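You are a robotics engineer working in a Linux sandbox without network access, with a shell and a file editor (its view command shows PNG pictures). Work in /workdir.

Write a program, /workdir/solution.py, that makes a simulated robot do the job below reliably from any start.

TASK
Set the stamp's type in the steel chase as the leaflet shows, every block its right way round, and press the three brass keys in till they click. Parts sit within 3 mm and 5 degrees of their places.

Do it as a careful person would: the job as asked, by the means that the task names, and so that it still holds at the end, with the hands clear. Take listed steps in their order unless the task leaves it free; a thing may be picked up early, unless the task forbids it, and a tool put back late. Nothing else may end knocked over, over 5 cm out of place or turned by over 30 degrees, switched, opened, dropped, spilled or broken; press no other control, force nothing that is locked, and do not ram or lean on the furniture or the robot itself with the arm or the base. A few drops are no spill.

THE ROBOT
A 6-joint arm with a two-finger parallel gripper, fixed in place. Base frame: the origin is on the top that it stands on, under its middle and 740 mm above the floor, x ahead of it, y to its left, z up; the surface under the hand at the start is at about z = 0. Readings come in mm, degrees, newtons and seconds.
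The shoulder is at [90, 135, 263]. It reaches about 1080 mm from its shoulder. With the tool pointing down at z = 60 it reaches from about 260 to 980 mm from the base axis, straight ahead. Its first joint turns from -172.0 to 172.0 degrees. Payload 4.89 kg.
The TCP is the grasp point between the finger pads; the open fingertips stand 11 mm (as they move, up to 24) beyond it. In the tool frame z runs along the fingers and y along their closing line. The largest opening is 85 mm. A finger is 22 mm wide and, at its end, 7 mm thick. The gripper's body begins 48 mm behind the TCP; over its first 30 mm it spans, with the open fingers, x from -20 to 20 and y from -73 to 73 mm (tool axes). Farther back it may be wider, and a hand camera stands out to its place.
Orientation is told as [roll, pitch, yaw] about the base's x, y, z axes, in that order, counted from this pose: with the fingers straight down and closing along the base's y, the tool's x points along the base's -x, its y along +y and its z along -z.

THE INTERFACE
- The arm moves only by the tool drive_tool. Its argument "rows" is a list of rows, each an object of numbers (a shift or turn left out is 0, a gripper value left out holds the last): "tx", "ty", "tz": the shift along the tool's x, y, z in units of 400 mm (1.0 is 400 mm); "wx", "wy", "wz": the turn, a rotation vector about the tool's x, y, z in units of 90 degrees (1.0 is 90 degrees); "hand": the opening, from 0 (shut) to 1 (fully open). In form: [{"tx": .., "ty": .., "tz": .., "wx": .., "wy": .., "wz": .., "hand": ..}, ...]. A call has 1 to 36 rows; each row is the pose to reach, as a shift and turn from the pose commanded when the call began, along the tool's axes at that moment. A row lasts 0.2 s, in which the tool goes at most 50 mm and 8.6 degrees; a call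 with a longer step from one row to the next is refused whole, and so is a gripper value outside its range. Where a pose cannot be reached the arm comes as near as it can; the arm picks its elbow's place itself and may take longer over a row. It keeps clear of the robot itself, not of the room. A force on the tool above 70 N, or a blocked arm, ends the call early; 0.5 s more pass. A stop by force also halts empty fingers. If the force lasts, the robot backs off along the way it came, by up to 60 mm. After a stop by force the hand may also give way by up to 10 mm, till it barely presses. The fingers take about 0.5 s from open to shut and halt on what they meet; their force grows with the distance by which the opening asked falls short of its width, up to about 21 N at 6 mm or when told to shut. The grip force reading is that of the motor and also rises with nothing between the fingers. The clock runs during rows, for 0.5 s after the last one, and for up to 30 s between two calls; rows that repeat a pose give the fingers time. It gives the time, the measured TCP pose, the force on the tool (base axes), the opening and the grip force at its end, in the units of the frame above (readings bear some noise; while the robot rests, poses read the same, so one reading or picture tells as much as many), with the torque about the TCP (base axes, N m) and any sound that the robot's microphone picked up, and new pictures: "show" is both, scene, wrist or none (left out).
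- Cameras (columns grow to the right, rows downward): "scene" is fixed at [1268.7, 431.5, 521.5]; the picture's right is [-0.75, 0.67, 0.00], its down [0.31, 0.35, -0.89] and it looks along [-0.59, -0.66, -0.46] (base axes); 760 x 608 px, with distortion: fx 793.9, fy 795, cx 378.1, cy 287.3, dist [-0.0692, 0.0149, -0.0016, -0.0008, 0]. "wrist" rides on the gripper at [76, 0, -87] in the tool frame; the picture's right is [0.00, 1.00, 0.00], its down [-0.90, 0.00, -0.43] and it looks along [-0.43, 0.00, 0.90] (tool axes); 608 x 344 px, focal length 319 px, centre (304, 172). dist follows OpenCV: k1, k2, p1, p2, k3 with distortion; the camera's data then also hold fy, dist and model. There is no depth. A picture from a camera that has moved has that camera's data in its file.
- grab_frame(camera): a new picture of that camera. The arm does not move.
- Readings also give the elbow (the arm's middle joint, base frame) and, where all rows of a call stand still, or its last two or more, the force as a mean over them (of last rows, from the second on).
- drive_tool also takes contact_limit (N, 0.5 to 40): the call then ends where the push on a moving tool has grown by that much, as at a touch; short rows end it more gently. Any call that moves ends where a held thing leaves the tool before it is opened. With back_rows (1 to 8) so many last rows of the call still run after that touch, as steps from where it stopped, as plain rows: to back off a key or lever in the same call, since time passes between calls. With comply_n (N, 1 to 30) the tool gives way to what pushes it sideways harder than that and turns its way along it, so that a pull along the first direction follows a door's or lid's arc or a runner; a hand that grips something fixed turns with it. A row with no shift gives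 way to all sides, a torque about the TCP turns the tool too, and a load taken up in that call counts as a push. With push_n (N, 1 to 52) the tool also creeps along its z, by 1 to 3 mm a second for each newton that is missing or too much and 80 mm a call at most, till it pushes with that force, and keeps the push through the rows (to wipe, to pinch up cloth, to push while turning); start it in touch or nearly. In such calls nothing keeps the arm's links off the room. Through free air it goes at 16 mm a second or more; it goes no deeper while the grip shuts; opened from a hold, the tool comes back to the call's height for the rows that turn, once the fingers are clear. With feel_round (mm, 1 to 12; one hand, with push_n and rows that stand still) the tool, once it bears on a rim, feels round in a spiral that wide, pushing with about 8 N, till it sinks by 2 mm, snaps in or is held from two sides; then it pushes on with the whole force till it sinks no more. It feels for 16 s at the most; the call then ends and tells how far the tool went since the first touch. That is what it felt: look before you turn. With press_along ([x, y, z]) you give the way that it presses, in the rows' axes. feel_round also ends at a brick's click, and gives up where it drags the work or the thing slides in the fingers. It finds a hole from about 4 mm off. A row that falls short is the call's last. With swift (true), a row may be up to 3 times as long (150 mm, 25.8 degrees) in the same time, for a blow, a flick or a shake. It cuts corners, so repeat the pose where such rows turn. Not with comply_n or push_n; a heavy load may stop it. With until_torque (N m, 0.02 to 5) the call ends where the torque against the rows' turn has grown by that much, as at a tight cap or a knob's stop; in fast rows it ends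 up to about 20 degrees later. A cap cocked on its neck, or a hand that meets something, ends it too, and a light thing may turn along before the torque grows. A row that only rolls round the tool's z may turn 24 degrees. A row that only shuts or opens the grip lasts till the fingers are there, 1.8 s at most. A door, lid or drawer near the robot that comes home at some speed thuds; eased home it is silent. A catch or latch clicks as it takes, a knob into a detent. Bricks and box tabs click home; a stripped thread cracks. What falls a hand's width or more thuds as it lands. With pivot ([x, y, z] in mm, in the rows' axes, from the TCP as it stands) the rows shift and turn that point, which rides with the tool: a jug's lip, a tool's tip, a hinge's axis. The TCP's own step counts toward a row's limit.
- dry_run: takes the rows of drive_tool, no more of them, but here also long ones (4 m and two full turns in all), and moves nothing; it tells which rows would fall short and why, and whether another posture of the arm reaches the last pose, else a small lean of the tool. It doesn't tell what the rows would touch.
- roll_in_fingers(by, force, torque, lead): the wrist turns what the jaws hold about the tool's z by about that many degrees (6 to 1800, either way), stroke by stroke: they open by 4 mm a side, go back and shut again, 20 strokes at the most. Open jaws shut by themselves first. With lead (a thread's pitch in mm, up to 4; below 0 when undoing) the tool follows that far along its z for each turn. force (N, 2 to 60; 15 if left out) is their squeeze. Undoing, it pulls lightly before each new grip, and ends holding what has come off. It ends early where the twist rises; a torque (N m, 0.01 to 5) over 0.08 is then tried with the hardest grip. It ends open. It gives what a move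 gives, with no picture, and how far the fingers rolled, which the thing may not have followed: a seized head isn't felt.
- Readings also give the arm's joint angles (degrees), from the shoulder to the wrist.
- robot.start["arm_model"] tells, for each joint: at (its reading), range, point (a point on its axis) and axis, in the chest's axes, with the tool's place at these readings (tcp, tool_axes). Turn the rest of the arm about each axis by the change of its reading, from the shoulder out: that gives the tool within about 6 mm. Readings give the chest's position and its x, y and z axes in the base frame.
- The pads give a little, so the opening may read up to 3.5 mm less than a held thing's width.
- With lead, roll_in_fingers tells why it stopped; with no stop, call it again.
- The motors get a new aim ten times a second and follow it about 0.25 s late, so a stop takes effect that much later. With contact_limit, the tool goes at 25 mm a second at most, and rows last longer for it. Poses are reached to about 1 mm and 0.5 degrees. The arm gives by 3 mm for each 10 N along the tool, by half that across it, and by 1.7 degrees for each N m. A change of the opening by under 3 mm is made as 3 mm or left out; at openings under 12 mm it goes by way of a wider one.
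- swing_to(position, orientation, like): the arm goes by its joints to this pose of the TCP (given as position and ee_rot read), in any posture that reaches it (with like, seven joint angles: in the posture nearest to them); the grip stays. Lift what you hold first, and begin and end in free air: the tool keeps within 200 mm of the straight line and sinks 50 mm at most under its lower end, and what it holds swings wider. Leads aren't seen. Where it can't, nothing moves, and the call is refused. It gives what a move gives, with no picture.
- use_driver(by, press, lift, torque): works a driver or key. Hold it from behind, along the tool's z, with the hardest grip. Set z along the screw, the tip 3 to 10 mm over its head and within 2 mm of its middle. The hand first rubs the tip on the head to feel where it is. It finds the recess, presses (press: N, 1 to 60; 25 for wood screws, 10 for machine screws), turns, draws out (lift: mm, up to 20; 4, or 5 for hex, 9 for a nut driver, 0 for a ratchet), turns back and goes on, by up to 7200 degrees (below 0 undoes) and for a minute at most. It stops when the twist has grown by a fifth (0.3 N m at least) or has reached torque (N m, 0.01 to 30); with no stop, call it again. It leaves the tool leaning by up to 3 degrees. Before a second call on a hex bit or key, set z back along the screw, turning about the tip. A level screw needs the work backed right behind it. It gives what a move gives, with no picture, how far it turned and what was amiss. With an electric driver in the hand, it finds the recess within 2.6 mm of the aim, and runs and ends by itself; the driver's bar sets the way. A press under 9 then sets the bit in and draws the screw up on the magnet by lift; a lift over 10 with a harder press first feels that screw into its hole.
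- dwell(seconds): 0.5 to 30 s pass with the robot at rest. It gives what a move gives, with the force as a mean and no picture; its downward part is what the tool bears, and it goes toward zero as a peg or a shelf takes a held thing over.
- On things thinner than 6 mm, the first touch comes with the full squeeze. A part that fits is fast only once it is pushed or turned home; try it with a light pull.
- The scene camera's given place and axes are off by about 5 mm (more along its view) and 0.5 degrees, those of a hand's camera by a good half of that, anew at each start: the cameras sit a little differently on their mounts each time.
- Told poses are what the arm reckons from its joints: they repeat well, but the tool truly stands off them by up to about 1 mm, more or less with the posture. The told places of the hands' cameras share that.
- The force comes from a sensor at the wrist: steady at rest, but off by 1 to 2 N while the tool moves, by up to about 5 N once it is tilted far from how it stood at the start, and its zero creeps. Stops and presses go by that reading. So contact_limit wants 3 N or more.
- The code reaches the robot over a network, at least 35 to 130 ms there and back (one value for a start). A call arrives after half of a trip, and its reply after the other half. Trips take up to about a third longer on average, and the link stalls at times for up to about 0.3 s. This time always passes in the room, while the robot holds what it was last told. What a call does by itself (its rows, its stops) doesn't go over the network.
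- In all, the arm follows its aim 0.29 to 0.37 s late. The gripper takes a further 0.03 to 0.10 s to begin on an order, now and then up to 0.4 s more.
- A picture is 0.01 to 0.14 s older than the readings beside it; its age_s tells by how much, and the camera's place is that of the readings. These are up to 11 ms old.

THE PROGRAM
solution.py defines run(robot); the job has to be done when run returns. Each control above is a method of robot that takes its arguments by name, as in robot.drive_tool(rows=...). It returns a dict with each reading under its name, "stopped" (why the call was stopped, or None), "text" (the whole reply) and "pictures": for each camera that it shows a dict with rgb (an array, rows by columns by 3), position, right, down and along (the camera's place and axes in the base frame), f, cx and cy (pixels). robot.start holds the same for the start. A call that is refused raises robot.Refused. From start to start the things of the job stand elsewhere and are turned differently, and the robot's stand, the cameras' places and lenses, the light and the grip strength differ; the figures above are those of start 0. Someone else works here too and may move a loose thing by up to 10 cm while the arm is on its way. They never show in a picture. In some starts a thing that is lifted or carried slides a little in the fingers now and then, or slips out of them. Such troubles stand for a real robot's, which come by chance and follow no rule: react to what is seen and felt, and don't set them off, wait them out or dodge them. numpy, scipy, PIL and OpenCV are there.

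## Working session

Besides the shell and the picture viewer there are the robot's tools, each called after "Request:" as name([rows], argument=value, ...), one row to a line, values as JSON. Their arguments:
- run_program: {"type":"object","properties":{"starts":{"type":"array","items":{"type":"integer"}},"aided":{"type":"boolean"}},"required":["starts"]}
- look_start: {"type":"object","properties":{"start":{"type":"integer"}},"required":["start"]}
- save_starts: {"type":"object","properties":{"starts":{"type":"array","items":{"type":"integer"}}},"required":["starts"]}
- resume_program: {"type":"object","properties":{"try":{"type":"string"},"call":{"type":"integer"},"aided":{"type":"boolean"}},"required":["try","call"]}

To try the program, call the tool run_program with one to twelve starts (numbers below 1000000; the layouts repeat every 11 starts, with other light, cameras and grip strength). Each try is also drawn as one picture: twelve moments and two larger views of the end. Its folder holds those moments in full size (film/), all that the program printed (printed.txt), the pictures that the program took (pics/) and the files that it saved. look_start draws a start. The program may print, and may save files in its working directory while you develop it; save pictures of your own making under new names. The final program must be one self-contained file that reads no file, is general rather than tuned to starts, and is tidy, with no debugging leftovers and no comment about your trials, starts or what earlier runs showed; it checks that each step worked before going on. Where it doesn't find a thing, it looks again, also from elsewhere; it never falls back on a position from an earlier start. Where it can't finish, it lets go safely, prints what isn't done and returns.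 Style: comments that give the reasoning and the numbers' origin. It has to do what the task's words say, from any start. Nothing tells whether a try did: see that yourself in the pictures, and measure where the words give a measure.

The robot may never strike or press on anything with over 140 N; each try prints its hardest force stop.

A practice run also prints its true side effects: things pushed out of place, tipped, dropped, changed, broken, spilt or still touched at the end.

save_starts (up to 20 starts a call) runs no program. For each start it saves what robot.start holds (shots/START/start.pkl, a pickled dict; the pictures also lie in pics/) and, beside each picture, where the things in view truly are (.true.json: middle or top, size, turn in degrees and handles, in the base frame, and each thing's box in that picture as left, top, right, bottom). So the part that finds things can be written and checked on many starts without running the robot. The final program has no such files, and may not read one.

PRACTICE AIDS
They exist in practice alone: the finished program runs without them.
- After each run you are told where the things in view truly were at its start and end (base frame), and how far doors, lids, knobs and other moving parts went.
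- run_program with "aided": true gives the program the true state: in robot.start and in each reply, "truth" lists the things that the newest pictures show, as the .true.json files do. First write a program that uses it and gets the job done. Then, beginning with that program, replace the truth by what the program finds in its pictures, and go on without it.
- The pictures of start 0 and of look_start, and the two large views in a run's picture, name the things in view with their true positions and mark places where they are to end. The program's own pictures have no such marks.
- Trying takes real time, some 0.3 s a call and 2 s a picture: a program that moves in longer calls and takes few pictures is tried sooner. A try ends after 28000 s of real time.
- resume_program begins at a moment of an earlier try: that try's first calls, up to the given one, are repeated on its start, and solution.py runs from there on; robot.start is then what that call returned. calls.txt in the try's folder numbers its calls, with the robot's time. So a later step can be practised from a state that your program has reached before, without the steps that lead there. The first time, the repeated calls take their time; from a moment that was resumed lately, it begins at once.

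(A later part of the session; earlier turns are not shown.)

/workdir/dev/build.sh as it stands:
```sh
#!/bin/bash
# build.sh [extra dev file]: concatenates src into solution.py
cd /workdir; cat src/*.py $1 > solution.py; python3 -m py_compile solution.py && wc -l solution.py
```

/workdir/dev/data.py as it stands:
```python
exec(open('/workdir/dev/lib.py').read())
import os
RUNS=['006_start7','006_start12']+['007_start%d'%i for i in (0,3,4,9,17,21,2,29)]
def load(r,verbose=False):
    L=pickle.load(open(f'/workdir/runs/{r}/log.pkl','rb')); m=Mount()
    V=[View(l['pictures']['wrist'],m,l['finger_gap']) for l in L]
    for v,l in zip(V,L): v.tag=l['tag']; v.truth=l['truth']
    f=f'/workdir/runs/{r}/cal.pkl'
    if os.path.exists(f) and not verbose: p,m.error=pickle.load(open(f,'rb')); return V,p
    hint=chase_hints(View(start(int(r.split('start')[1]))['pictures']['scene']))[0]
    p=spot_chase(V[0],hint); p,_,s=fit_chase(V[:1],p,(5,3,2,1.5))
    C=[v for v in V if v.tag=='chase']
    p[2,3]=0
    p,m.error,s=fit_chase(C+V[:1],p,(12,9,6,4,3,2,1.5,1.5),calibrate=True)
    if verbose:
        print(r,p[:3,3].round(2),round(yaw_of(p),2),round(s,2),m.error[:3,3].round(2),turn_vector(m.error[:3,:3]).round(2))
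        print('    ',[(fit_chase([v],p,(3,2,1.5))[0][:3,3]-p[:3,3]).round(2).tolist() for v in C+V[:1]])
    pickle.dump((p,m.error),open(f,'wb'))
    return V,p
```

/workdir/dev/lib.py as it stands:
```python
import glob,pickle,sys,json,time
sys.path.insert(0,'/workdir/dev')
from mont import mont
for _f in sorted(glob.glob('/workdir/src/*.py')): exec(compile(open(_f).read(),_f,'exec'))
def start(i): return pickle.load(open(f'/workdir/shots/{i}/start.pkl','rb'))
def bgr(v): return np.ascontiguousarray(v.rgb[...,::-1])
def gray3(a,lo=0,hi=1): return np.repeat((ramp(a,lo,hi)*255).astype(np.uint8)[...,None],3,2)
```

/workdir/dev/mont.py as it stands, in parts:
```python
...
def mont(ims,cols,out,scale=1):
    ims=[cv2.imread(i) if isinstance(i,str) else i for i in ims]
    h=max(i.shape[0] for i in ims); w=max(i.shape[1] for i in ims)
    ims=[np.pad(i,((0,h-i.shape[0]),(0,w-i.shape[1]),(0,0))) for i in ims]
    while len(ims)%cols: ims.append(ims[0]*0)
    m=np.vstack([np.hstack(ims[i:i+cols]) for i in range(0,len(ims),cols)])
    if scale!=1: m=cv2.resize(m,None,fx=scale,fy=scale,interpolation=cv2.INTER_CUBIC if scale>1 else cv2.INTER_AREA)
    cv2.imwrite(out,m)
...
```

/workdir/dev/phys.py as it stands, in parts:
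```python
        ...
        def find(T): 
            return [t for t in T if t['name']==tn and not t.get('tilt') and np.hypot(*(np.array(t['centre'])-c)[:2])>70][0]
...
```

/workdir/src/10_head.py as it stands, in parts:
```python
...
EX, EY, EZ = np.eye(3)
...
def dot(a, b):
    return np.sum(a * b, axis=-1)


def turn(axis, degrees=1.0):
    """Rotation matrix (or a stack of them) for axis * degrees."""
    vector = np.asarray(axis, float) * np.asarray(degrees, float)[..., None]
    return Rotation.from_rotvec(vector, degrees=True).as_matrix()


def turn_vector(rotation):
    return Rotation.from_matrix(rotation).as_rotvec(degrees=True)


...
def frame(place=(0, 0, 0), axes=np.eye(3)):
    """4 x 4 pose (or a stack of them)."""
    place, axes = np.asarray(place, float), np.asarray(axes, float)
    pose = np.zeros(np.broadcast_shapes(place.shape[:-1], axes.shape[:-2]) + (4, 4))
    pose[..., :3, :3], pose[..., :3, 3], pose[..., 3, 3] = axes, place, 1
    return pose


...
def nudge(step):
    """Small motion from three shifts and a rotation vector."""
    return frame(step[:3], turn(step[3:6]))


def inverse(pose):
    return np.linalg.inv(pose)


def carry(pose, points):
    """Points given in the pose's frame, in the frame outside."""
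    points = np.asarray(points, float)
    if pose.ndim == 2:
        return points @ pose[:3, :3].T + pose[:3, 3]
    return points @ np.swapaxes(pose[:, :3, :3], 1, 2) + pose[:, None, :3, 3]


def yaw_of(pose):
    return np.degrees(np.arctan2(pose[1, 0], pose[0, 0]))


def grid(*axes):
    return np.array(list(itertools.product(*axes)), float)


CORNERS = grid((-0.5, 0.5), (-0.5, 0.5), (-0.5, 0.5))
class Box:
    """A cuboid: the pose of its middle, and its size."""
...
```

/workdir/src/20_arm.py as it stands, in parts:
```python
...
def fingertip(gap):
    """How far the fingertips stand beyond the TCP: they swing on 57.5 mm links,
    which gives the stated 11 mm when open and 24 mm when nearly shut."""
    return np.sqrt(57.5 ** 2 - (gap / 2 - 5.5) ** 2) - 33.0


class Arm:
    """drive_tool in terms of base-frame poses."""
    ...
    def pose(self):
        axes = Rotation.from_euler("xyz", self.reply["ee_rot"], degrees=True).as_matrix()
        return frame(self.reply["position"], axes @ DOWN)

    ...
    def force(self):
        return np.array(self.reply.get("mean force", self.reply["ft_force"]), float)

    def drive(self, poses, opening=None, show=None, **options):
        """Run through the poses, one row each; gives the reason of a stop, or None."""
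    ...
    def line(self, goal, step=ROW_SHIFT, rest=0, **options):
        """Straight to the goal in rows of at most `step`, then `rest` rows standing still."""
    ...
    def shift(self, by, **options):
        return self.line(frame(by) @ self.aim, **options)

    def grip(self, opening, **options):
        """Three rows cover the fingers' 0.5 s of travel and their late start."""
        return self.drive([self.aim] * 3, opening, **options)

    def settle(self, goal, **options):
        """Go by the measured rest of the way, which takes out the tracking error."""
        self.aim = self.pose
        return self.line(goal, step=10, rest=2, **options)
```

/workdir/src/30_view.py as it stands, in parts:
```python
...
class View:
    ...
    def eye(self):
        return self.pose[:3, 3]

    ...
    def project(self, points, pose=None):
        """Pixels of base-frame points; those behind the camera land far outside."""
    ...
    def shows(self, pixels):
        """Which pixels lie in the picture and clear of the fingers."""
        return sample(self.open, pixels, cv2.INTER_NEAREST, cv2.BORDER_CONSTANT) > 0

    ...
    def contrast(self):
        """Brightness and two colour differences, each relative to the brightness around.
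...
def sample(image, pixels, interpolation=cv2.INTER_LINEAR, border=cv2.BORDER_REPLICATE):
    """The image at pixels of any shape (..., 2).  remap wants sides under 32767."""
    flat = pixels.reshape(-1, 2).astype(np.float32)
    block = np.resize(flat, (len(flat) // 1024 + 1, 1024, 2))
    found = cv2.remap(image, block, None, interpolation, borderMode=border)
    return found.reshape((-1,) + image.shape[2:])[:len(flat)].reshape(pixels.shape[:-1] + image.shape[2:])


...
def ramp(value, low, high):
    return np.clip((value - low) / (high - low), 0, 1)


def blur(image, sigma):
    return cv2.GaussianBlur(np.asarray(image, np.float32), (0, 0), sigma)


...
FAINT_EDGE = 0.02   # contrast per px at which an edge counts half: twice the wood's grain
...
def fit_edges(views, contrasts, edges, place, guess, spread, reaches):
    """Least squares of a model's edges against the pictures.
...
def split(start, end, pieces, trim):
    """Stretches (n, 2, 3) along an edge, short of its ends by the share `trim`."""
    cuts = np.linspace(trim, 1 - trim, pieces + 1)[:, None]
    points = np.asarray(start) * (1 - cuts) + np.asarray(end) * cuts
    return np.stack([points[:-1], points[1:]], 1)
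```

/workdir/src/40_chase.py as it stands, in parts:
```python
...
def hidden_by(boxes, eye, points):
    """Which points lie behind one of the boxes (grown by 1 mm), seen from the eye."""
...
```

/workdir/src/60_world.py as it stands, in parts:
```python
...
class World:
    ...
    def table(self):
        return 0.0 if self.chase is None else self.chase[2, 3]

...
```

View /workdir/v/a.png

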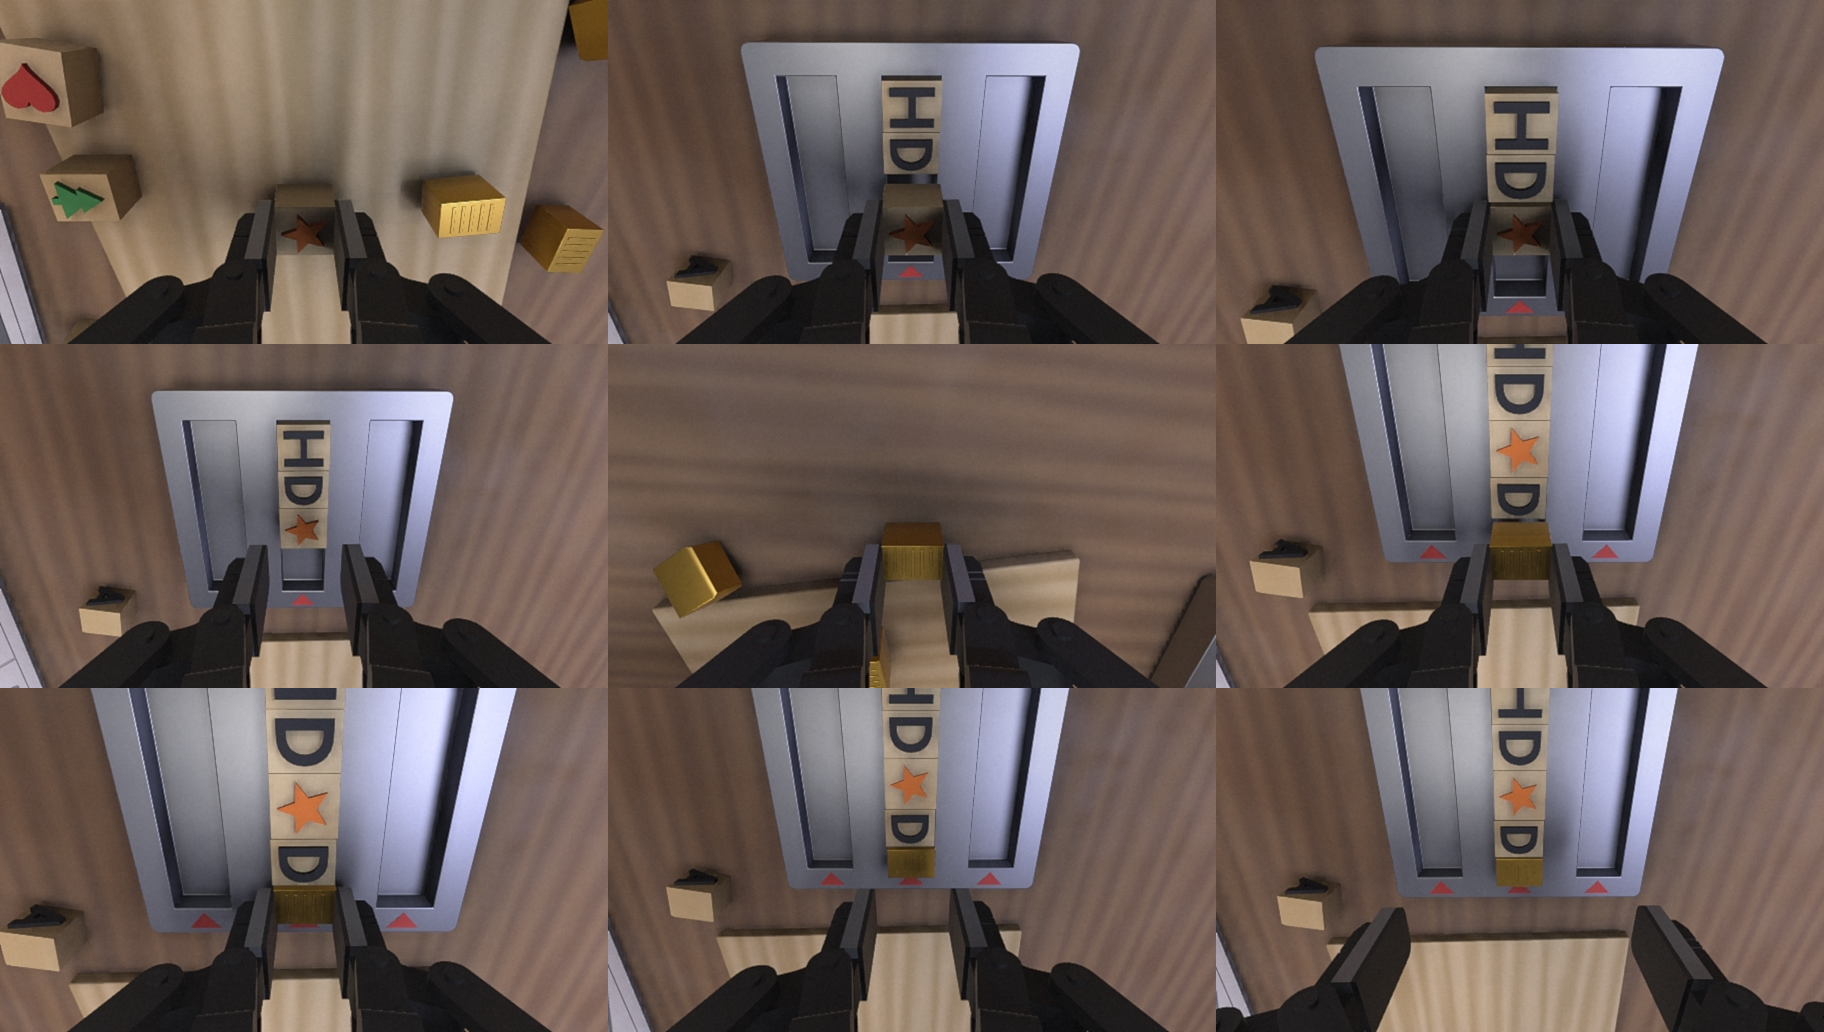

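```bash
cd /workdir
cat > dev/phys2.py <<'E'
import pickle
def run(robot):
    arm=Arm(robot)
    L,ch,err=pickle.load(open('/workdir/runs/009_start3/log.pkl','rb'))
    def rel(): 
        p=inverse(ch)@arm.pose; return np.round(p[:3,3],1), 'F',np.round(ch[:3,:3].T@arm.force,1),np.round(ch[:3,:3].T@np.array(arm.reply['ft_torque']),2),arm.reply.get('heard')
    R=arm.aim[:3,:3]
    P=frame(carry(ch,(-40.7,0,8+22+fingertip(0))),R)
    arm.line(frame((0,0,6))@P,rest=2); print(rel())
    r=arm.line(frame((0,0,-2))@P,step=2,contact_limit=4); print('touch',rel())
    for f in range(8,53,4):
        r=arm.drive([arm.aim]*6,push_n=f); print(f,r,rel())
        if arm.reply.get('heard'): print(arm.reply['text']); break
    arm.aim=arm.pose
    arm.shift((0,0,25),step=5,rest=2); print('off',rel())
    arm.grip(34); G=frame(carry(ch,(-45,0,8+21.5-7+fingertip(24))),R)
    arm.line(frame((0,0,20))@G,rest=2); arm.settle(frame((0,0,20))@G); arm.line(G,step=5,rest=2); print(rel()); arm.grip(0); print('grip',arm.gap,rel())
    for i in range(12):
        arm.shift((0,0,1.5),rest=2); print('pull',rel())
E
dev/build.sh dev/phys2.py
```

```text
741 solution.py
```

Request:
resume_program(try="runs/009_start3", call=64, aided=true)

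```text
start 3: the program ran to its end; ended at 182 s after 24 calls; force stops 0; side effects: type key0 is still touched; picture: runs/010_start3/film.png
truly, at the start (base frame, mm): letter h block middle [466.0, -702.0, 21.0], turned -3.0 degrees; letter a block middle [665.0, -758.0, 21.0], turned -119.0 degrees; letter n block middle [461.0, -843.0, 12.0], turned -59.0 degrees; letter d block middle [547.0, -668.0, 21.0], turned 131.0 degrees; letter m block middle [595.0, -803.0, 21.0], turned -132.0 degrees; letter a block middle [385.0, -736.0, 11.0], turned 22.0 degrees; letter d block middle [593.0, -712.0, 21.0], turned -38.0 degrees; letter e block middle [560.0, -882.0, 21.0], turned 142.0 degrees; star block middle [250.0, -474.0, 21.0], turned 139.0 degrees; moon block middle [241.0, -630.0, 9.0], turned 38.0 degrees; heart block middle [151.0, -502.0, 21.0], turned -140.0 degrees; tree block middle [184.0, -527.0, 21.0], turned -41.0 degrees; brass key middle [341.0, -395.0, 11.0], turned 47.0 degrees; brass key middle [287.0, -422.0, 20.0], turned 145.0 degrees; brass key middle [264.0, -341.0, 12.0], turned 79.0 degrees; ornament board middle [250.0, -474.0, 5.0], turned 145.0 degrees
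truly, at the end (base frame, mm): letter h block middle [396.0, -570.0, 20.0], turned 135.0 degrees; letter a block middle [665.0, -758.0, 21.0], turned -119.0 degrees; letter n block middle [461.0, -843.0, 12.0], turned -59.0 degrees; letter d block middle [410.0, -584.0, 20.0], turned 135.0 degrees; letter m block middle [595.0, -803.0, 21.0], turned -132.0 degrees; letter a block middle [385.0, -736.0, 11.0], turned 22.0 degrees; letter d block middle [440.0, -615.0, 20.0], turned 135.0 degrees; letter e block middle [560.0, -882.0, 21.0], turned 142.0 degrees; star block middle [425.0, -599.0, 20.0], turned 135.0 degrees; heart block middle [151.0, -502.0, 21.0], turned -140.0 degrees; tree block middle [184.0, -527.0, 21.0], turned -41.0 degrees; brass key middle [453.0, -627.0, 36.0], turned 135.0 degrees; brass key middle [287.0, -422.0, 20.0], turned 145.0 degrees; brass key middle [264.0, -341.0, 12.0], turned 79.0 degrees; steel chase middle [424.0, -597.0, 10.0], turned 135.0 degrees; letter board middle [549.0, -759.0, 5.0], turned 136.0 degrees
-0.5, -0.1,  0.3]), array([ 0.04, -0.04,  0.01]), None)
8 None (array([-41.1,  -0.5,  55.3]), 'F', array([ 0.2, -2.2,  7.5]), array([-0.02, -0.05, -0.02]), None)
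12 None (array([-41.3,  -0.5,  55.3]), 'F', array([ 0.7, -3. , 11.4]), array([-0.02, -0.13, -0.04]), None)
16 None (array([-41.5,  -0.5,  55.2]), 'F', array([ 2.3, -3.5, 15.7]), array([-0.05, -0.25, -0.05]), None)
20 None (array([-41.3,   0.2,  54.1]), 'F', array([ 4.3, -3.9, 18.7]), array([-0.06, -0.06, -0.03]), 'snap')
clock: 154.6
position: [452.8, -626.8, 53.7]
ee_rot: [0.2, 0.1, -44.7]
ft_force: [-0.8, 7.0, 19.1]
mean force: [-0.29, 5.8, 18.73]
ft_torque: [0.08, 0.0, -0.03]
finger_gap: 0.0
gripper_force: 27.0
joint angles: [-68.4, 49.2, 0.0, 79.4, 128.4, 89.8, -23.7]
elbow: [184.9, -296.9, 540.9]
joints allow a turn about the tool's z of: [190.0, -150.0]
chest position: [0.2, -0.1, 263.0]
chest axes: [[1.0, 0.0, 0.0003], [0.0, 1.0, -0.0004], [-0.0003, 0.0004, 1.0]]
heard: snap
off (array([-40.7,   0.4,  70.3]), 'F', array([-0.1, -0.1, -0.9]), array([-0.04, -0.02,  0.  ]), None)
(array([-44.8,  -0.6,  46.7]), 'F', array([-0.1, -0.1,  0.1]), array([0.04, 0.01, 0.  ]), None)
grip 23.9 (array([-44.9,   0.1,  47. ]), 'F', array([0.1, 1.8, 0.5]), array([0.09, 0.04, 0.01]), None)
pull (array([-44.9,   0.1,  47. ]), 'F', array([-0.5,  1. , -2.3]), array([ 0.13, -0.  ,  0.  ]), None)
pull (array([-44.8,   0.1,  47. ]), 'F', array([-1.1,  0.6, -7.8]), array([ 0.08, -0.  ,  0.01]), None)
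pull (array([-44.8,   0.1,  50.9]), 'F', array([ 0.3, -0.1, -1.7]), array([-0.  , -0.01,  0.01]), 'pop')
pull (array([-44.8,   0.1,  52.6]), 'F', array([-0.3, -0.2, -1.2]), array([ 0.02, -0.01,  0.01]), None)
pull (array([-44.8,  -0.1,  54.3]), 'F', array([-0. , -0.2, -1.4]), array([ 0.04, -0.01,  0.  ]), None)
pull (array([-44.7,   0. ,  55.4]), 'F', array([-0.2, -0.3, -1.2]), array([ 0.04, -0.06,  0.01]), None)
pull (array([-44.9,   0.1,  57.3]), 'F', array([-0. , -0.3, -1.3]), array([0.05, 0.01, 0.01]), None)
pull (array([-44.8,  -0.1,  58.3]), 'F', array([ 0.1, -0.2, -1.3]), array([0.03, 0.04, 0.02]), None)
pull (array([-44.7,   0. ,  59.8]), 'F', array([-0. , -0.1, -1.3]), array([ 0.06,  0.01, -0.01]), None)
pull (array([-44.7,  -0.1,  61.9]), 'F', array([-0.2, -0.1, -1.4]), array([-0.  , -0.01,  0.  ]), None)
pull (array([-44.7,  -0.1,  62.6]), 'F', array([-0.2, -0.2, -1.3]), array([ 0.04, -0.01,  0.01]), None)
pull (array([-44.8,  -0.1,  64.3]), 'F', array([-0.3, -0.2, -1.5]), array([ 0.05, -0.04,  0.  ]), None)
```

```bash
cd /workdir && cat > dev/phys2.py <<'E'
import pickle
def run(robot):
    arm=Arm(robot)
    L,ch,err=pickle.load(open('/workdir/runs/009_start3/log.pkl','rb'))
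    def rel(): 
        p=inverse(ch)@arm.pose; return str(np.round(p[:3,3],1))+' F'+str(np.round(ch[:3,:3].T@arm.force,1))+str(np.round(turn_vector(arm.pose[:3,:3]@R.T),1))+str(arm.reply.get('heard',''))
    R=arm.aim[:3,:3]
    for method in (0,1):
        P=frame(carry(ch,(-41,0,8+22+fingertip(0))),R)
        arm.grip(0); arm.line(frame((0,0,6))@P,rest=2); arm.settle(frame((0,0,6))@P)
        r=arm.line(frame((0,0,-2))@P,step=2,contact_limit=4); print('touch',rel())
        if method==0:
            for f in range(8,53,5):
                r=arm.drive([arm.aim]*6,push_n=f,comply_n=1); print(f,r,rel())
                if arm.reply.get('heard'): break
        else:
            for i in range(25):
                arm.shift(np.r_[arm.force[:2]*0.3,-1.5],rest=3); print(rel())
                if arm.reply.get('heard'): break
        arm.aim=arm.pose
        arm.shift((0,0,30),step=5,rest=2); print('off',rel())
        arm.grip(34); G=frame(carry(ch,(-45,0,8+21.5-7+fingertip(24))),R)
        arm.line(frame((0,0,20))@G,rest=2); arm.settle(frame((0,0,20))@G); arm.line(G,step=5,rest=2); arm.grip(0); print('grip',arm.gap,rel())
        arm.shift((0,0,6),step=1,rest=2); print('pull',rel())
        arm.shift((0,0,-8),step=2,contact_limit=4); arm.grip(32); arm.shift((0,0,20),step=5); print('back',rel())
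E
dev/build.sh dev/phys2.py
```

```text
747 solution.py
```

Request:
resume_program(try="runs/009_start3", call=64, aided=true)

```text
start 3: the program ran to its end; ended at 211 s after 39 calls; force stops 0; side effects: none; picture: runs/011_start3/film.png
truly, at the start (base frame, mm): letter h block middle [466.0, -702.0, 21.0], turned -3.0 degrees; letter a block middle [665.0, -758.0, 21.0], turned -119.0 degrees; letter n block middle [461.0, -843.0, 12.0], turned -59.0 degrees; letter d block middle [547.0, -668.0, 21.0], turned 131.0 degrees; letter m block middle [595.0, -803.0, 21.0], turned -132.0 degrees; letter a block middle [385.0, -736.0, 11.0], turned 22.0 degrees; letter d block middle [593.0, -712.0, 21.0], turned -38.0 degrees; letter e block middle [560.0, -882.0, 21.0], turned 142.0 degrees; star block middle [250.0, -474.0, 21.0], turned 139.0 degrees; moon block middle [241.0, -630.0, 9.0], turned 38.0 degrees; heart block middle [151.0, -502.0, 21.0], turned -140.0 degrees; tree block middle [184.0, -527.0, 21.0], turned -41.0 degrees; brass key middle [341.0, -395.0, 11.0], turned 47.0 degrees; brass key middle [287.0, -422.0, 20.0], turned 145.0 degrees; brass key middle [264.0, -341.0, 12.0], turned 79.0 degrees; ornament board middle [250.0, -474.0, 5.0], turned 145.0 degrees
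truly, at the end (base frame, mm): letter h block middle [396.0, -570.0, 20.0], turned 135.0 degrees; letter a block middle [665.0, -758.0, 21.0], turned -119.0 degrees; letter n block middle [461.0, -843.0, 12.0], turned -59.0 degrees; letter d block middle [410.0, -584.0, 20.0], turned 135.0 degrees; letter m block middle [595.0, -803.0, 21.0], turned -132.0 degrees; letter a block middle [385.0, -736.0, 11.0], turned 22.0 degrees; letter d block middle [440.0, -613.0, 20.0], turned 135.0 degrees; letter e block middle [560.0, -882.0, 21.0], turned 142.0 degrees; star block middle [425.0, -599.0, 20.0], turned 135.0 degrees; heart block middle [151.0, -502.0, 21.0], turned -140.0 degrees; tree block middle [184.0, -527.0, 21.0], turned -41.0 degrees; brass key middle [453.0, -627.0, 20.0], turned 135.0 degrees; brass key middle [287.0, -422.0, 20.0], turned 145.0 degrees; brass key middle [264.0, -341.0, 12.0], turned 79.0 degrees; steel chase middle [424.0, -597.0, 10.0], turned 135.0 degrees; letter board middle [549.0, -759.0, 5.0], turned 136.0 degrees
touch [-41.3   0.1  55.4] F[-0.3  0.1  1. ][0. 0. 0.]
8 None [-41.2   0.3  54.3] F[1.1 0.2 6.7][-0.2  0.1  0. ]snap
off [-41.    0.1  80.1] F[ 0.1 -0.2 -0.9][0.1 0.1 0. ]
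grip 23.9 [-45.    0.2  46.8] F[-0.3 -1.4  0.4][ 0.  -0.3  0.1]
pull [-45.2   0.4  52.2] F[-0.2 -0.1 -1.2][ 0.  -0.4 -0. ]pop
back [-44.8   0.3  67.7] F[ 0.1 -0.3 -0.5][ 0.  -0.4 -0. ]
touch [-41.3  -0.3  55.3] F[-0.2 -0.1  0.7][0. 0. 0.]
[-41.3  -0.4  55.2] F[ 0.4 -0.2  2.4][0.1 0.1 0. ]
[-41.3  -0.4  55.1] F[ 1.8 -0.6  6.7][0.1 0.1 0. ]
[-41.4  -0.3  55.1] F[ 2.5 -0.9  8.9][ 0.1  0.1 -0. ]
[-41.3  -0.3  55.1] F[ 0.3 -1.5 12.1][-0.1 -0.   0. ]
[-41.1  -0.4  55.1] F[-1.3 -0.2 13.7][-0.3 -0.   0. ]
[-41.3  -0.4  55. ] F[ 3.4 -0.6 18.4][-0.1  0.2  0. ]
[-41.2  -0.4  55. ] F[ 1.2 -0.8 20.1][-0.2  0.1  0. ]
[-41.1  -0.4  54.9] F[ 0.   0.1 23.4][-0.4  0.1  0. ]
[-41.2  -0.4  54.9] F[ 2.4 -1.5 26.1][-0.2  0.1  0. ]
[-41.   -0.4  54.9] F[ 1.3 -0.5 29.2][-0.2  0.2  0. ]snap
off [-37.6  -2.3  70.1] F[ 0.  -0.3 -0.5][0. 0. 0.]
grip 23.9 [-44.9   0.1  47. ] F[ 0.1 -1.7  0.6][-0.3 -0.   0.1]
pull [-45.    0.1  53. ] F[-0.1 -0.1 -1.7][-0.5  0.1  0. ]pop
back [-44.9   0.   67.8] F[ 0.4  0.1 -1.1][-0.5  0.1  0. ]
```

```bash
cd /workdir && cat runs/011_start3/printed.txt
```

```text
touch [-41.3   0.1  55.4] F[-0.3  0.1  1. ][0. 0. 0.]
8 None [-41.2   0.3  54.3] F[1.1 0.2 6.7][-0.2  0.1  0. ]snap
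off [-41.    0.1  80.1] F[ 0.1 -0.2 -0.9][0.1 0.1 0. ]
grip 23.9 [-45.    0.2  46.8] F[-0.3 -1.4  0.4][ 0.  -0.3  0.1]
pull [-45.2   0.4  52.2] F[-0.2 -0.1 -1.2][ 0.  -0.4 -0. ]pop
back [-44.8   0.3  67.7] F[ 0.1 -0.3 -0.5][ 0.  -0.4 -0. ]
touch [-41.3  -0.3  55.3] F[-0.2 -0.1  0.7][0. 0. 0.]
[-41.3  -0.4  55.2] F[ 0.4 -0.2  2.4][0.1 0.1 0. ]
[-41.3  -0.4  55.1] F[ 1.8 -0.6  6.7][0.1 0.1 0. ]
[-41.4  -0.3  55.1] F[ 2.5 -0.9  8.9][ 0.1  0.1 -0. ]
[-41.3  -0.3  55.1] F[ 0.3 -1.5 12.1][-0.1 -0.   0. ]
[-41.1  -0.4  55.1] F[-1.3 -0.2 13.7][-0.3 -0.   0. ]
[-41.3  -0.4  55. ] F[ 3.4 -0.6 18.4][-0.1  0.2  0. ]
[-41.2  -0.4  55. ] F[ 1.2 -0.8 20.1][-0.2  0.1  0. ]
[-41.1  -0.4  54.9] F[ 0.   0.1 23.4][-0.4  0.1  0. ]
[-41.2  -0.4  54.9] F[ 2.4 -1.5 26.1][-0.2  0.1  0. ]
[-41.   -0.4  54.9] F[ 1.3 -0.5 29.2][-0.2  0.2  0. ]snap
off [-37.6  -2.3  70.1] F[ 0.  -0.3 -0.5][0. 0. 0.]
grip 23.9 [-44.9   0.1  47. ] F[ 0.1 -1.7  0.6][-0.3 -0.   0.1]
pull [-45.    0.1  53. ] F[-0.1 -0.1 -1.7][-0.5  0.1  0. ]pop
back [-44.9   0.   67.8] F[ 0.4  0.1 -1.1][-0.5  0.1  0. ]
```

```bash
cd /workdir
cat > src/50_parts.py <<'E'
# ---------------------------------------------------------------- a part's shape
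def cube_edges():
    """The 12 edges of a unit cube (12, 2, 3), and the normals of the two faces at each."""
    ends, faces = [], []
    for axis, a, b in itertools.product(range(3), (-1, 1), (-1, 1)):
        along, u, v = np.roll(np.eye(3), -axis, 0)
        ends.append([(a * u + b * v - along) / 2, (a * u + b * v + along) / 2])
        faces.append([a * u, b * v])
    return np.array(ends), np.array(faces)


CUBE_EDGES, CUBE_FACES = cube_edges()
CUBE_TURNS = np.round(Rotation.create_group("O").as_matrix())       # the 24 ways to hold a cube


def facing(poses, sizes, eye):
    """Cosine under which the eye sees each edge's two faces: (..., 12, 2)."""
    local = ((eye - poses[..., :3, 3])[..., None, :] @ poses[..., :3, :3])[..., 0, :]
    height = local @ CUBE_FACES.reshape(-1, 3).T - sizes @ np.abs(CUBE_FACES).reshape(-1, 3).T / 2
    return (height / np.linalg.norm(local, axis=-1, keepdims=True)).reshape(height.shape[:-1] + (12, 2))


class EdgeMap:
    """How much a picture looks like an edge, by pixel and direction, round a place."""
    WAYS = 12

    def __init__(self, view, contrast, middle):
        self.view = view
        self.scale = view.data["f"] / np.linalg.norm(view.eye - middle)     # px per mm
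        half = int(55 * self.scale)
        self.origin = np.round(view.project(middle)) - half
        pixels = self.origin + np.stack(np.meshgrid(*[np.arange(2 * half + 1.0)] * 2), -1)
        patch = sample(contrast, pixels)
        self.seen = cv2.erode(view.shows(pixels).astype(np.uint8), np.ones((3, 3)))
        gx, gy = [ndimage.gaussian_filter(patch, (1, 1, 0), order=order) for order in ((0, 1, 0), (1, 0, 0))]
        self.maps = []
        for angle in np.arange(self.WAYS) * np.pi / self.WAYS:
            c, s = np.cos(angle), np.sin(angle)
            across = np.linalg.norm(gy * c - gx * s, axis=-1) - 1.5 * np.linalg.norm(gx * c + gy * s, axis=-1)
            across = np.maximum(across, 0)
            self.maps.append((across ** 2 / (across ** 2 + FAINT_EDGE ** 2)).astype(np.float32))

    def soften(self, mm):
        """Let an edge count from about that far off; what is out of sight counts nothing."""
        sigma = max(mm * self.scale, 0.5)
        self.table = np.stack([np.minimum(blur(m, sigma) * np.hypot(1, sigma / 1.5), 1) - 0.25 for m in self.maps])
        self.table *= self.seen
        self.table[:, [0, -1]] = self.table[:, :, [0, -1]] = 0

    def score(self, poses, sizes):
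        corners = self.view.project(carry(poses, CORNERS * sizes[:, None])) - self.origin
        ends = corners.astype(np.float32)[:, CUBE_ENDS]
        along = ends[:, :, 1] - ends[:, :, 0]
        way = np.round(np.arctan2(along[..., 1], along[..., 0]) * self.WAYS / np.pi).astype(int) % self.WAYS
        total, side = 0, self.table.shape[1]
        for share in (0.14, 0.38, 0.62, 0.86):
            spot = np.clip(ends[:, :, 0] + share * along + 0.5, 0, side - 1).astype(int)
            total = total + self.table[way, spot[..., 1], spot[..., 0]]
        seen = facing(poses, sizes, self.view.eye)
        # A face seen edge-on has two edges in one place: they count once.
        weight = ramp(seen.max(-1), 0, 0.15) * np.linalg.norm(along, axis=-1) / (20 * self.scale)
        return dot(total, weight) / 4


CUBE_ENDS = np.abs(CUBE_EDGES[:, :, None] - CORNERS).sum(-1).argmin(-1)     # as indices into CORNERS


def distinct(poses, scores, count, apart):
    """Indices of the best cuboids that differ from each other by about `apart` mm."""
    order, kept = np.argsort(-scores)[:400 * count], []
    while len(order) and len(kept) < count:
        kept.append(order[0])
        step = inverse(poses[order[0]]) @ poses[order]
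        skew = np.arccos(np.clip(np.abs(step[:, :3, :3]).max(-1).min(-1), 0, 1))
        order = order[np.linalg.norm(step[:, :3, 3], axis=1) + 12 * skew > apart]
    return np.array(kept)


def search_cuboid(views, contrasts, near, floors, reach=16.0):
    """Cuboids of a part's size whose edges the pictures show near a place, best first.
    All flat and leaning poses on a grid are tried; the best are then bred, with
    ever smaller changes of pose and size, against ever sharper edges."""
    maps = [EdgeMap(view, contrast, near) for view, contrast in zip(views, contrasts)]
    steps = np.arange(-reach, reach + 1, 2.0)
    spots = grid(steps, steps, [0]) + near * (1, 1, 0)
    flat = turn(EZ, np.arange(0, 90, 7.5))
    leaning = (turn(EZ, np.arange(0, 180, 10))[:, None] @ turn(EX, np.arange(18, 90, 18))).reshape(-1, 3, 3)
    found = []
    rng = np.random.default_rng(0)
    for axes, heights, count in ((flat, (8.5, 11.5), 14), (leaning, (13.5,), 8)):
        places = np.concatenate([spots + (floor + height) * EZ for floor in floors for height in heights])
        poses = frame(places[:, None], axes).reshape(-1, 4, 4)
        sizes = np.tile((22.0, 22.0, 21.0), (len(poses), 1))
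        if axes is flat:
            sizes[:, 2] = 2 * np.repeat(np.tile(heights, len(floors)), len(spots) * len(axes))
        for edge_map in maps:
            edge_map.soften(1.6)
        scores = sum(m.score(poses, sizes) for m in maps)
        best = distinct(poses, scores, count, 4.0)
        poses, sizes = poses[best], sizes[best]
        for soft in (1.3, 1.0, 0.8, 0.6, 0.45, 0.35):
            for edge_map in maps:
                edge_map.soften(soft)
            change = rng.normal(size=(len(poses), 120, 9)) * soft * (rng.random((len(poses), 120, 9)) < 0.4)
            change[:, 0] = 0
            # Each face moves by itself, since each has its own edges to find.
            new_sizes = np.clip(sizes[:, None] + 1.2 * (change[..., :3] + change[..., 3:6]), 15, 26)
            spin = change[..., 6:] * (3.5 * EZ if axes is flat else 4.0)
            new_poses = poses[:, None] @ frame(0.6 * (change[..., :3] - change[..., 3:6]),
                                               turn(spin.reshape(-1, 3)).reshape(len(poses), -1, 3, 3))
            scores = sum(m.score(new_poses.reshape(-1, 4, 4), new_sizes.reshape(-1, 3)) for m in maps)
            scores = scores.reshape(len(poses), -1)
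            rows, best = np.arange(len(poses)), scores.argmax(1)
            poses, sizes, scores = new_poses[rows, best], new_sizes[rows, best], scores[rows, best]
        found += [(scores[i], Box(poses[i], sizes[i])) for i in distinct(poses, scores, 3, 1.5)]
    return sorted(found, key=lambda pair: -pair[0])


def fit_cuboid(views, contrasts, box, spread, reaches=(3, 2, 1.5, 1.5), cover=()):
    """Refine a cuboid.  `spread` bounds its shift, its turn and its size, each along its own axes."""
    stretches = np.concatenate([split(a, b, 3, 0.1) for a, b in CUBE_EDGES])

    def box_at(x):
        return Box(box.pose @ nudge(x), box.size + x[6:])

    def edges(x, view):
        now = box_at(x)
        seen = facing(now.pose, now.size, view.eye)
        # Beside a face seen nearly edge-on, the two edges blur into one.
        weight = np.repeat(ramp(seen.max(-1), 0.03, 0.12) * (0.3 + 0.7 * ramp(np.abs(seen).min(-1), 0.03, 0.15)), 3)
        weight *= ~hidden_by(cover, view.eye, carry(now.pose, stretches.mean(1) * now.size))
        return stretches, weight, np.zeros(len(weight))

    def place(x, view, points):
        now = box_at(x)
        return view.project(carry(now.pose, points * now.size))

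    x, support = fit_edges(views, contrasts, edges, place, np.zeros(9), spread, reaches)
    return box_at(x), support


E
cat > dev/parts.py <<'E'
exec(open('/workdir/dev/data.py').read())
def groups(V):
    G={}
    for v in V:
        if isinstance(v.tag,tuple): G.setdefault((v.tag[0],tuple(v.tag[1])),[]).append(v)
    out=[]
    for (n,c),vs in G.items():
        ts=[[t for t in v.truth if t['name']==n and np.linalg.norm(np.subtract(t['centre'],c))<3] for v in vs]
        if ts[-1] or ts[0] and ts[1]: out.append((n.replace('letter ','').replace(' block','').replace('brass ',''),(ts[-1] or ts[0])[0],vs))
    return out
def draw(v,box,col=(0,255,0),half=60,zoom=2.5,at=None):
    c=np.round(v.project(box.middle if at is None else at))-half
    im=cv2.warpAffine(bgr(v),np.array([[zoom,0,-c[0]*zoom],[0,zoom,-c[1]*zoom]]),(int(2*half*zoom),)*2,flags=cv2.INTER_CUBIC)
    if col:
      vis=facing(box.pose,box.size,v.eye).max(-1)>0
      for e in CUBE_EDGES[vis]:
        p=(v.project(carry(box.pose,e*box.size))-c)*zoom
        cv2.line(im,*[tuple(map(int,q*16)) for q in p],col,1,cv2.LINE_AA,4)
    return im
E
cat > /tmp/a.py <<'E'
exec(open('/workdir/dev/parts.py').read())
np.set_printoptions(suppress=True,precision=1,linewidth=200)
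rng=np.random.default_rng(1); ims=[]
for r in sys.argv[1:]:
    V,p=load(r)
    for n,t,vs in groups(V):
        C=[v.contrast() for v in vs]; near=np.array(t['centre'])+np.r_[rng.uniform(-9,9,2),0]
        t0=time.time()
        F=search_cuboid(vs,C,near,[0,9] if t['foot_top_z'][0]<9 and 0 else [9 if t['foot_top_z'][0]>7 else 0])
        t1=time.time()
        R=[fit_cuboid(vs,C,b,[3,3,3,6,6,6,3,3,3]) for s,b in F[:4]]
        b,s=max(R,key=lambda x:x[1])
        up=np.abs(b.pose[2,:3]); 
        print(f'{n:6s} T{t.get("tilt",0):3d} err',b.middle-t['centre'],'size',b.size,'tilt %.1f'%np.degrees(np.arccos(up.max())),'dyaw %.1f'%((yaw_of(b.pose)-t['yaw']+45)%90-45),'sup',np.array([x[1]*10 for x in R]),'sc',np.array([x[0] for x in F]),'%.1f %.1f'%(t1-t0,time.time()-t1))
        ims+=[draw(v,b,half=45,zoom=2.2) for v in vs]
mont(ims,9,'/workdir/v/a.png')
E
python3 /tmp/a.py 007_start4
```

```text
h      T 90 err [ 0.9  0.  -0.2] size [21.  21.5 23.5] tilt 0.3 dyaw 1.1 sup [7.1 7.2 7.1 7.1] sc [11.3 10.3  9.4  8.4  6.2  5.1] 0.4 0.0
a      T  0 err [-0.5  0.7 -1.3] size [22.1 24.1 19.1] tilt 0.2 dyaw 0.3 sup [8.8 8.8 8.8 6.9] sc [12.3 12.  10.5  9.9  9.5  7.9] 0.4 0.0
n      T  0 err [-0.5  0.6 -1.1] size [23.8 20.  18.9] tilt 0.3 dyaw -0.3 sup [7.9 7.1 7.9 7.9] sc [10.3  9.4  8.8  8.4  7.9  7.4] 0.4 0.0
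d      T  0 err [-0.4  0.5 -1.2] size [23.6 19.1 19. ] tilt 0.1 dyaw -0.1 sup [8.2 7.4 7.1 7.3] sc [10.7  8.6  8.   7.5  7.5  7.3] 0.4 0.0
m      T  0 err [-0.2  0.3 -1.4] size [24.  24.6 18.8] tilt 0.4 dyaw 0.1 sup [5.4 5.5 4.3 4.6] sc [5.4 5.4 4.8 4.7 4.7 3.4] 0.4 0.0
a      T  0 err [-0.4 -0.1 -0.8] size [24.2 22.1 19.1] tilt 0.3 dyaw -0.2 sup [8.5 8.5 8.1 7.1] sc [13.  12.6 11.9 10.5  9.3  9.1] 0.4 0.0
d      T  0 err [-0.4  0.6 -1. ] size [18.9 24.2 19. ] tilt 0.1 dyaw 0.1 sup [8.7 8.7 8.7 8.8] sc [11.9 10.   9.6  9.1  8.8] 0.4 0.0
e      T  0 err [-0.4  0.9 -0.5] size [23.9 16.  18.6] tilt 0.7 dyaw -0.5 sup [8.  7.8 6.4 6.3] sc [9.8 9.2 8.1 7.4 6.7 6.1] 0.4 0.0
star   T  0 err [-0.4  0.3 -0.7] size [23.9 23.1 19. ] tilt 0.3 dyaw 0.0 sup [7.9 7.9 6.9 7.9] sc [11.4 10.9  9.6  7.4  6.   4.5] 0.4 0.0
moon   T  0 err [-0.8  0.2 -0.7] size [24.  18.2 19.2] tilt 0.2 dyaw 0.4 sup [8.4 7.5 8.4 6.8] sc [12.8 10.3  9.5  9.1  7.9  6.3] 0.4 0.0
heart  T  0 err [-0.4  0.3 -0.5] size [21.3 23.9 19.3] tilt 0.8 dyaw 0.9 sup [7.1 7.1 6.9 6.5] sc [10.2  9.7  8.8  7.7  6.6  6.3] 0.4 0.0
tree   T  0 err [-0.4  0.5 -0.5] size [24.1 20.1 19.1] tilt 0.2 dyaw 0.0 sup [8.3 7.4 8.3 8.3] sc [10.7  9.1  8.   7.8  7.6  7.3] 0.4 0.0
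key    T 90 err [-0.3 -0.1 -0.1] size [23.8 16.3 20.8] tilt 1.7 dyaw 0.2 sup [7.7 7.8 4.7 4.6] sc [15.1  9.4  7.9  7.4] 0.4 0.0
key    T 90 err [-1.4  0.1 -0.2] size [20.8 23.6 16.3] tilt 1.4 dyaw -0.7 sup [7.9 8.1 7.5 6.3] sc [15.3 12.9 12.1  9.5  8.2  7.5] 0.4 0.0
key    T118 err [-1.3  0.2 -0.3] size [23.9 15.7 20.8] tilt 26.2 dyaw -0.4 sup [7.6 7.6 7.1 4.8] sc [13.7 13.5 11.7  5.8  5.4  5.2] 0.4 0.0
```

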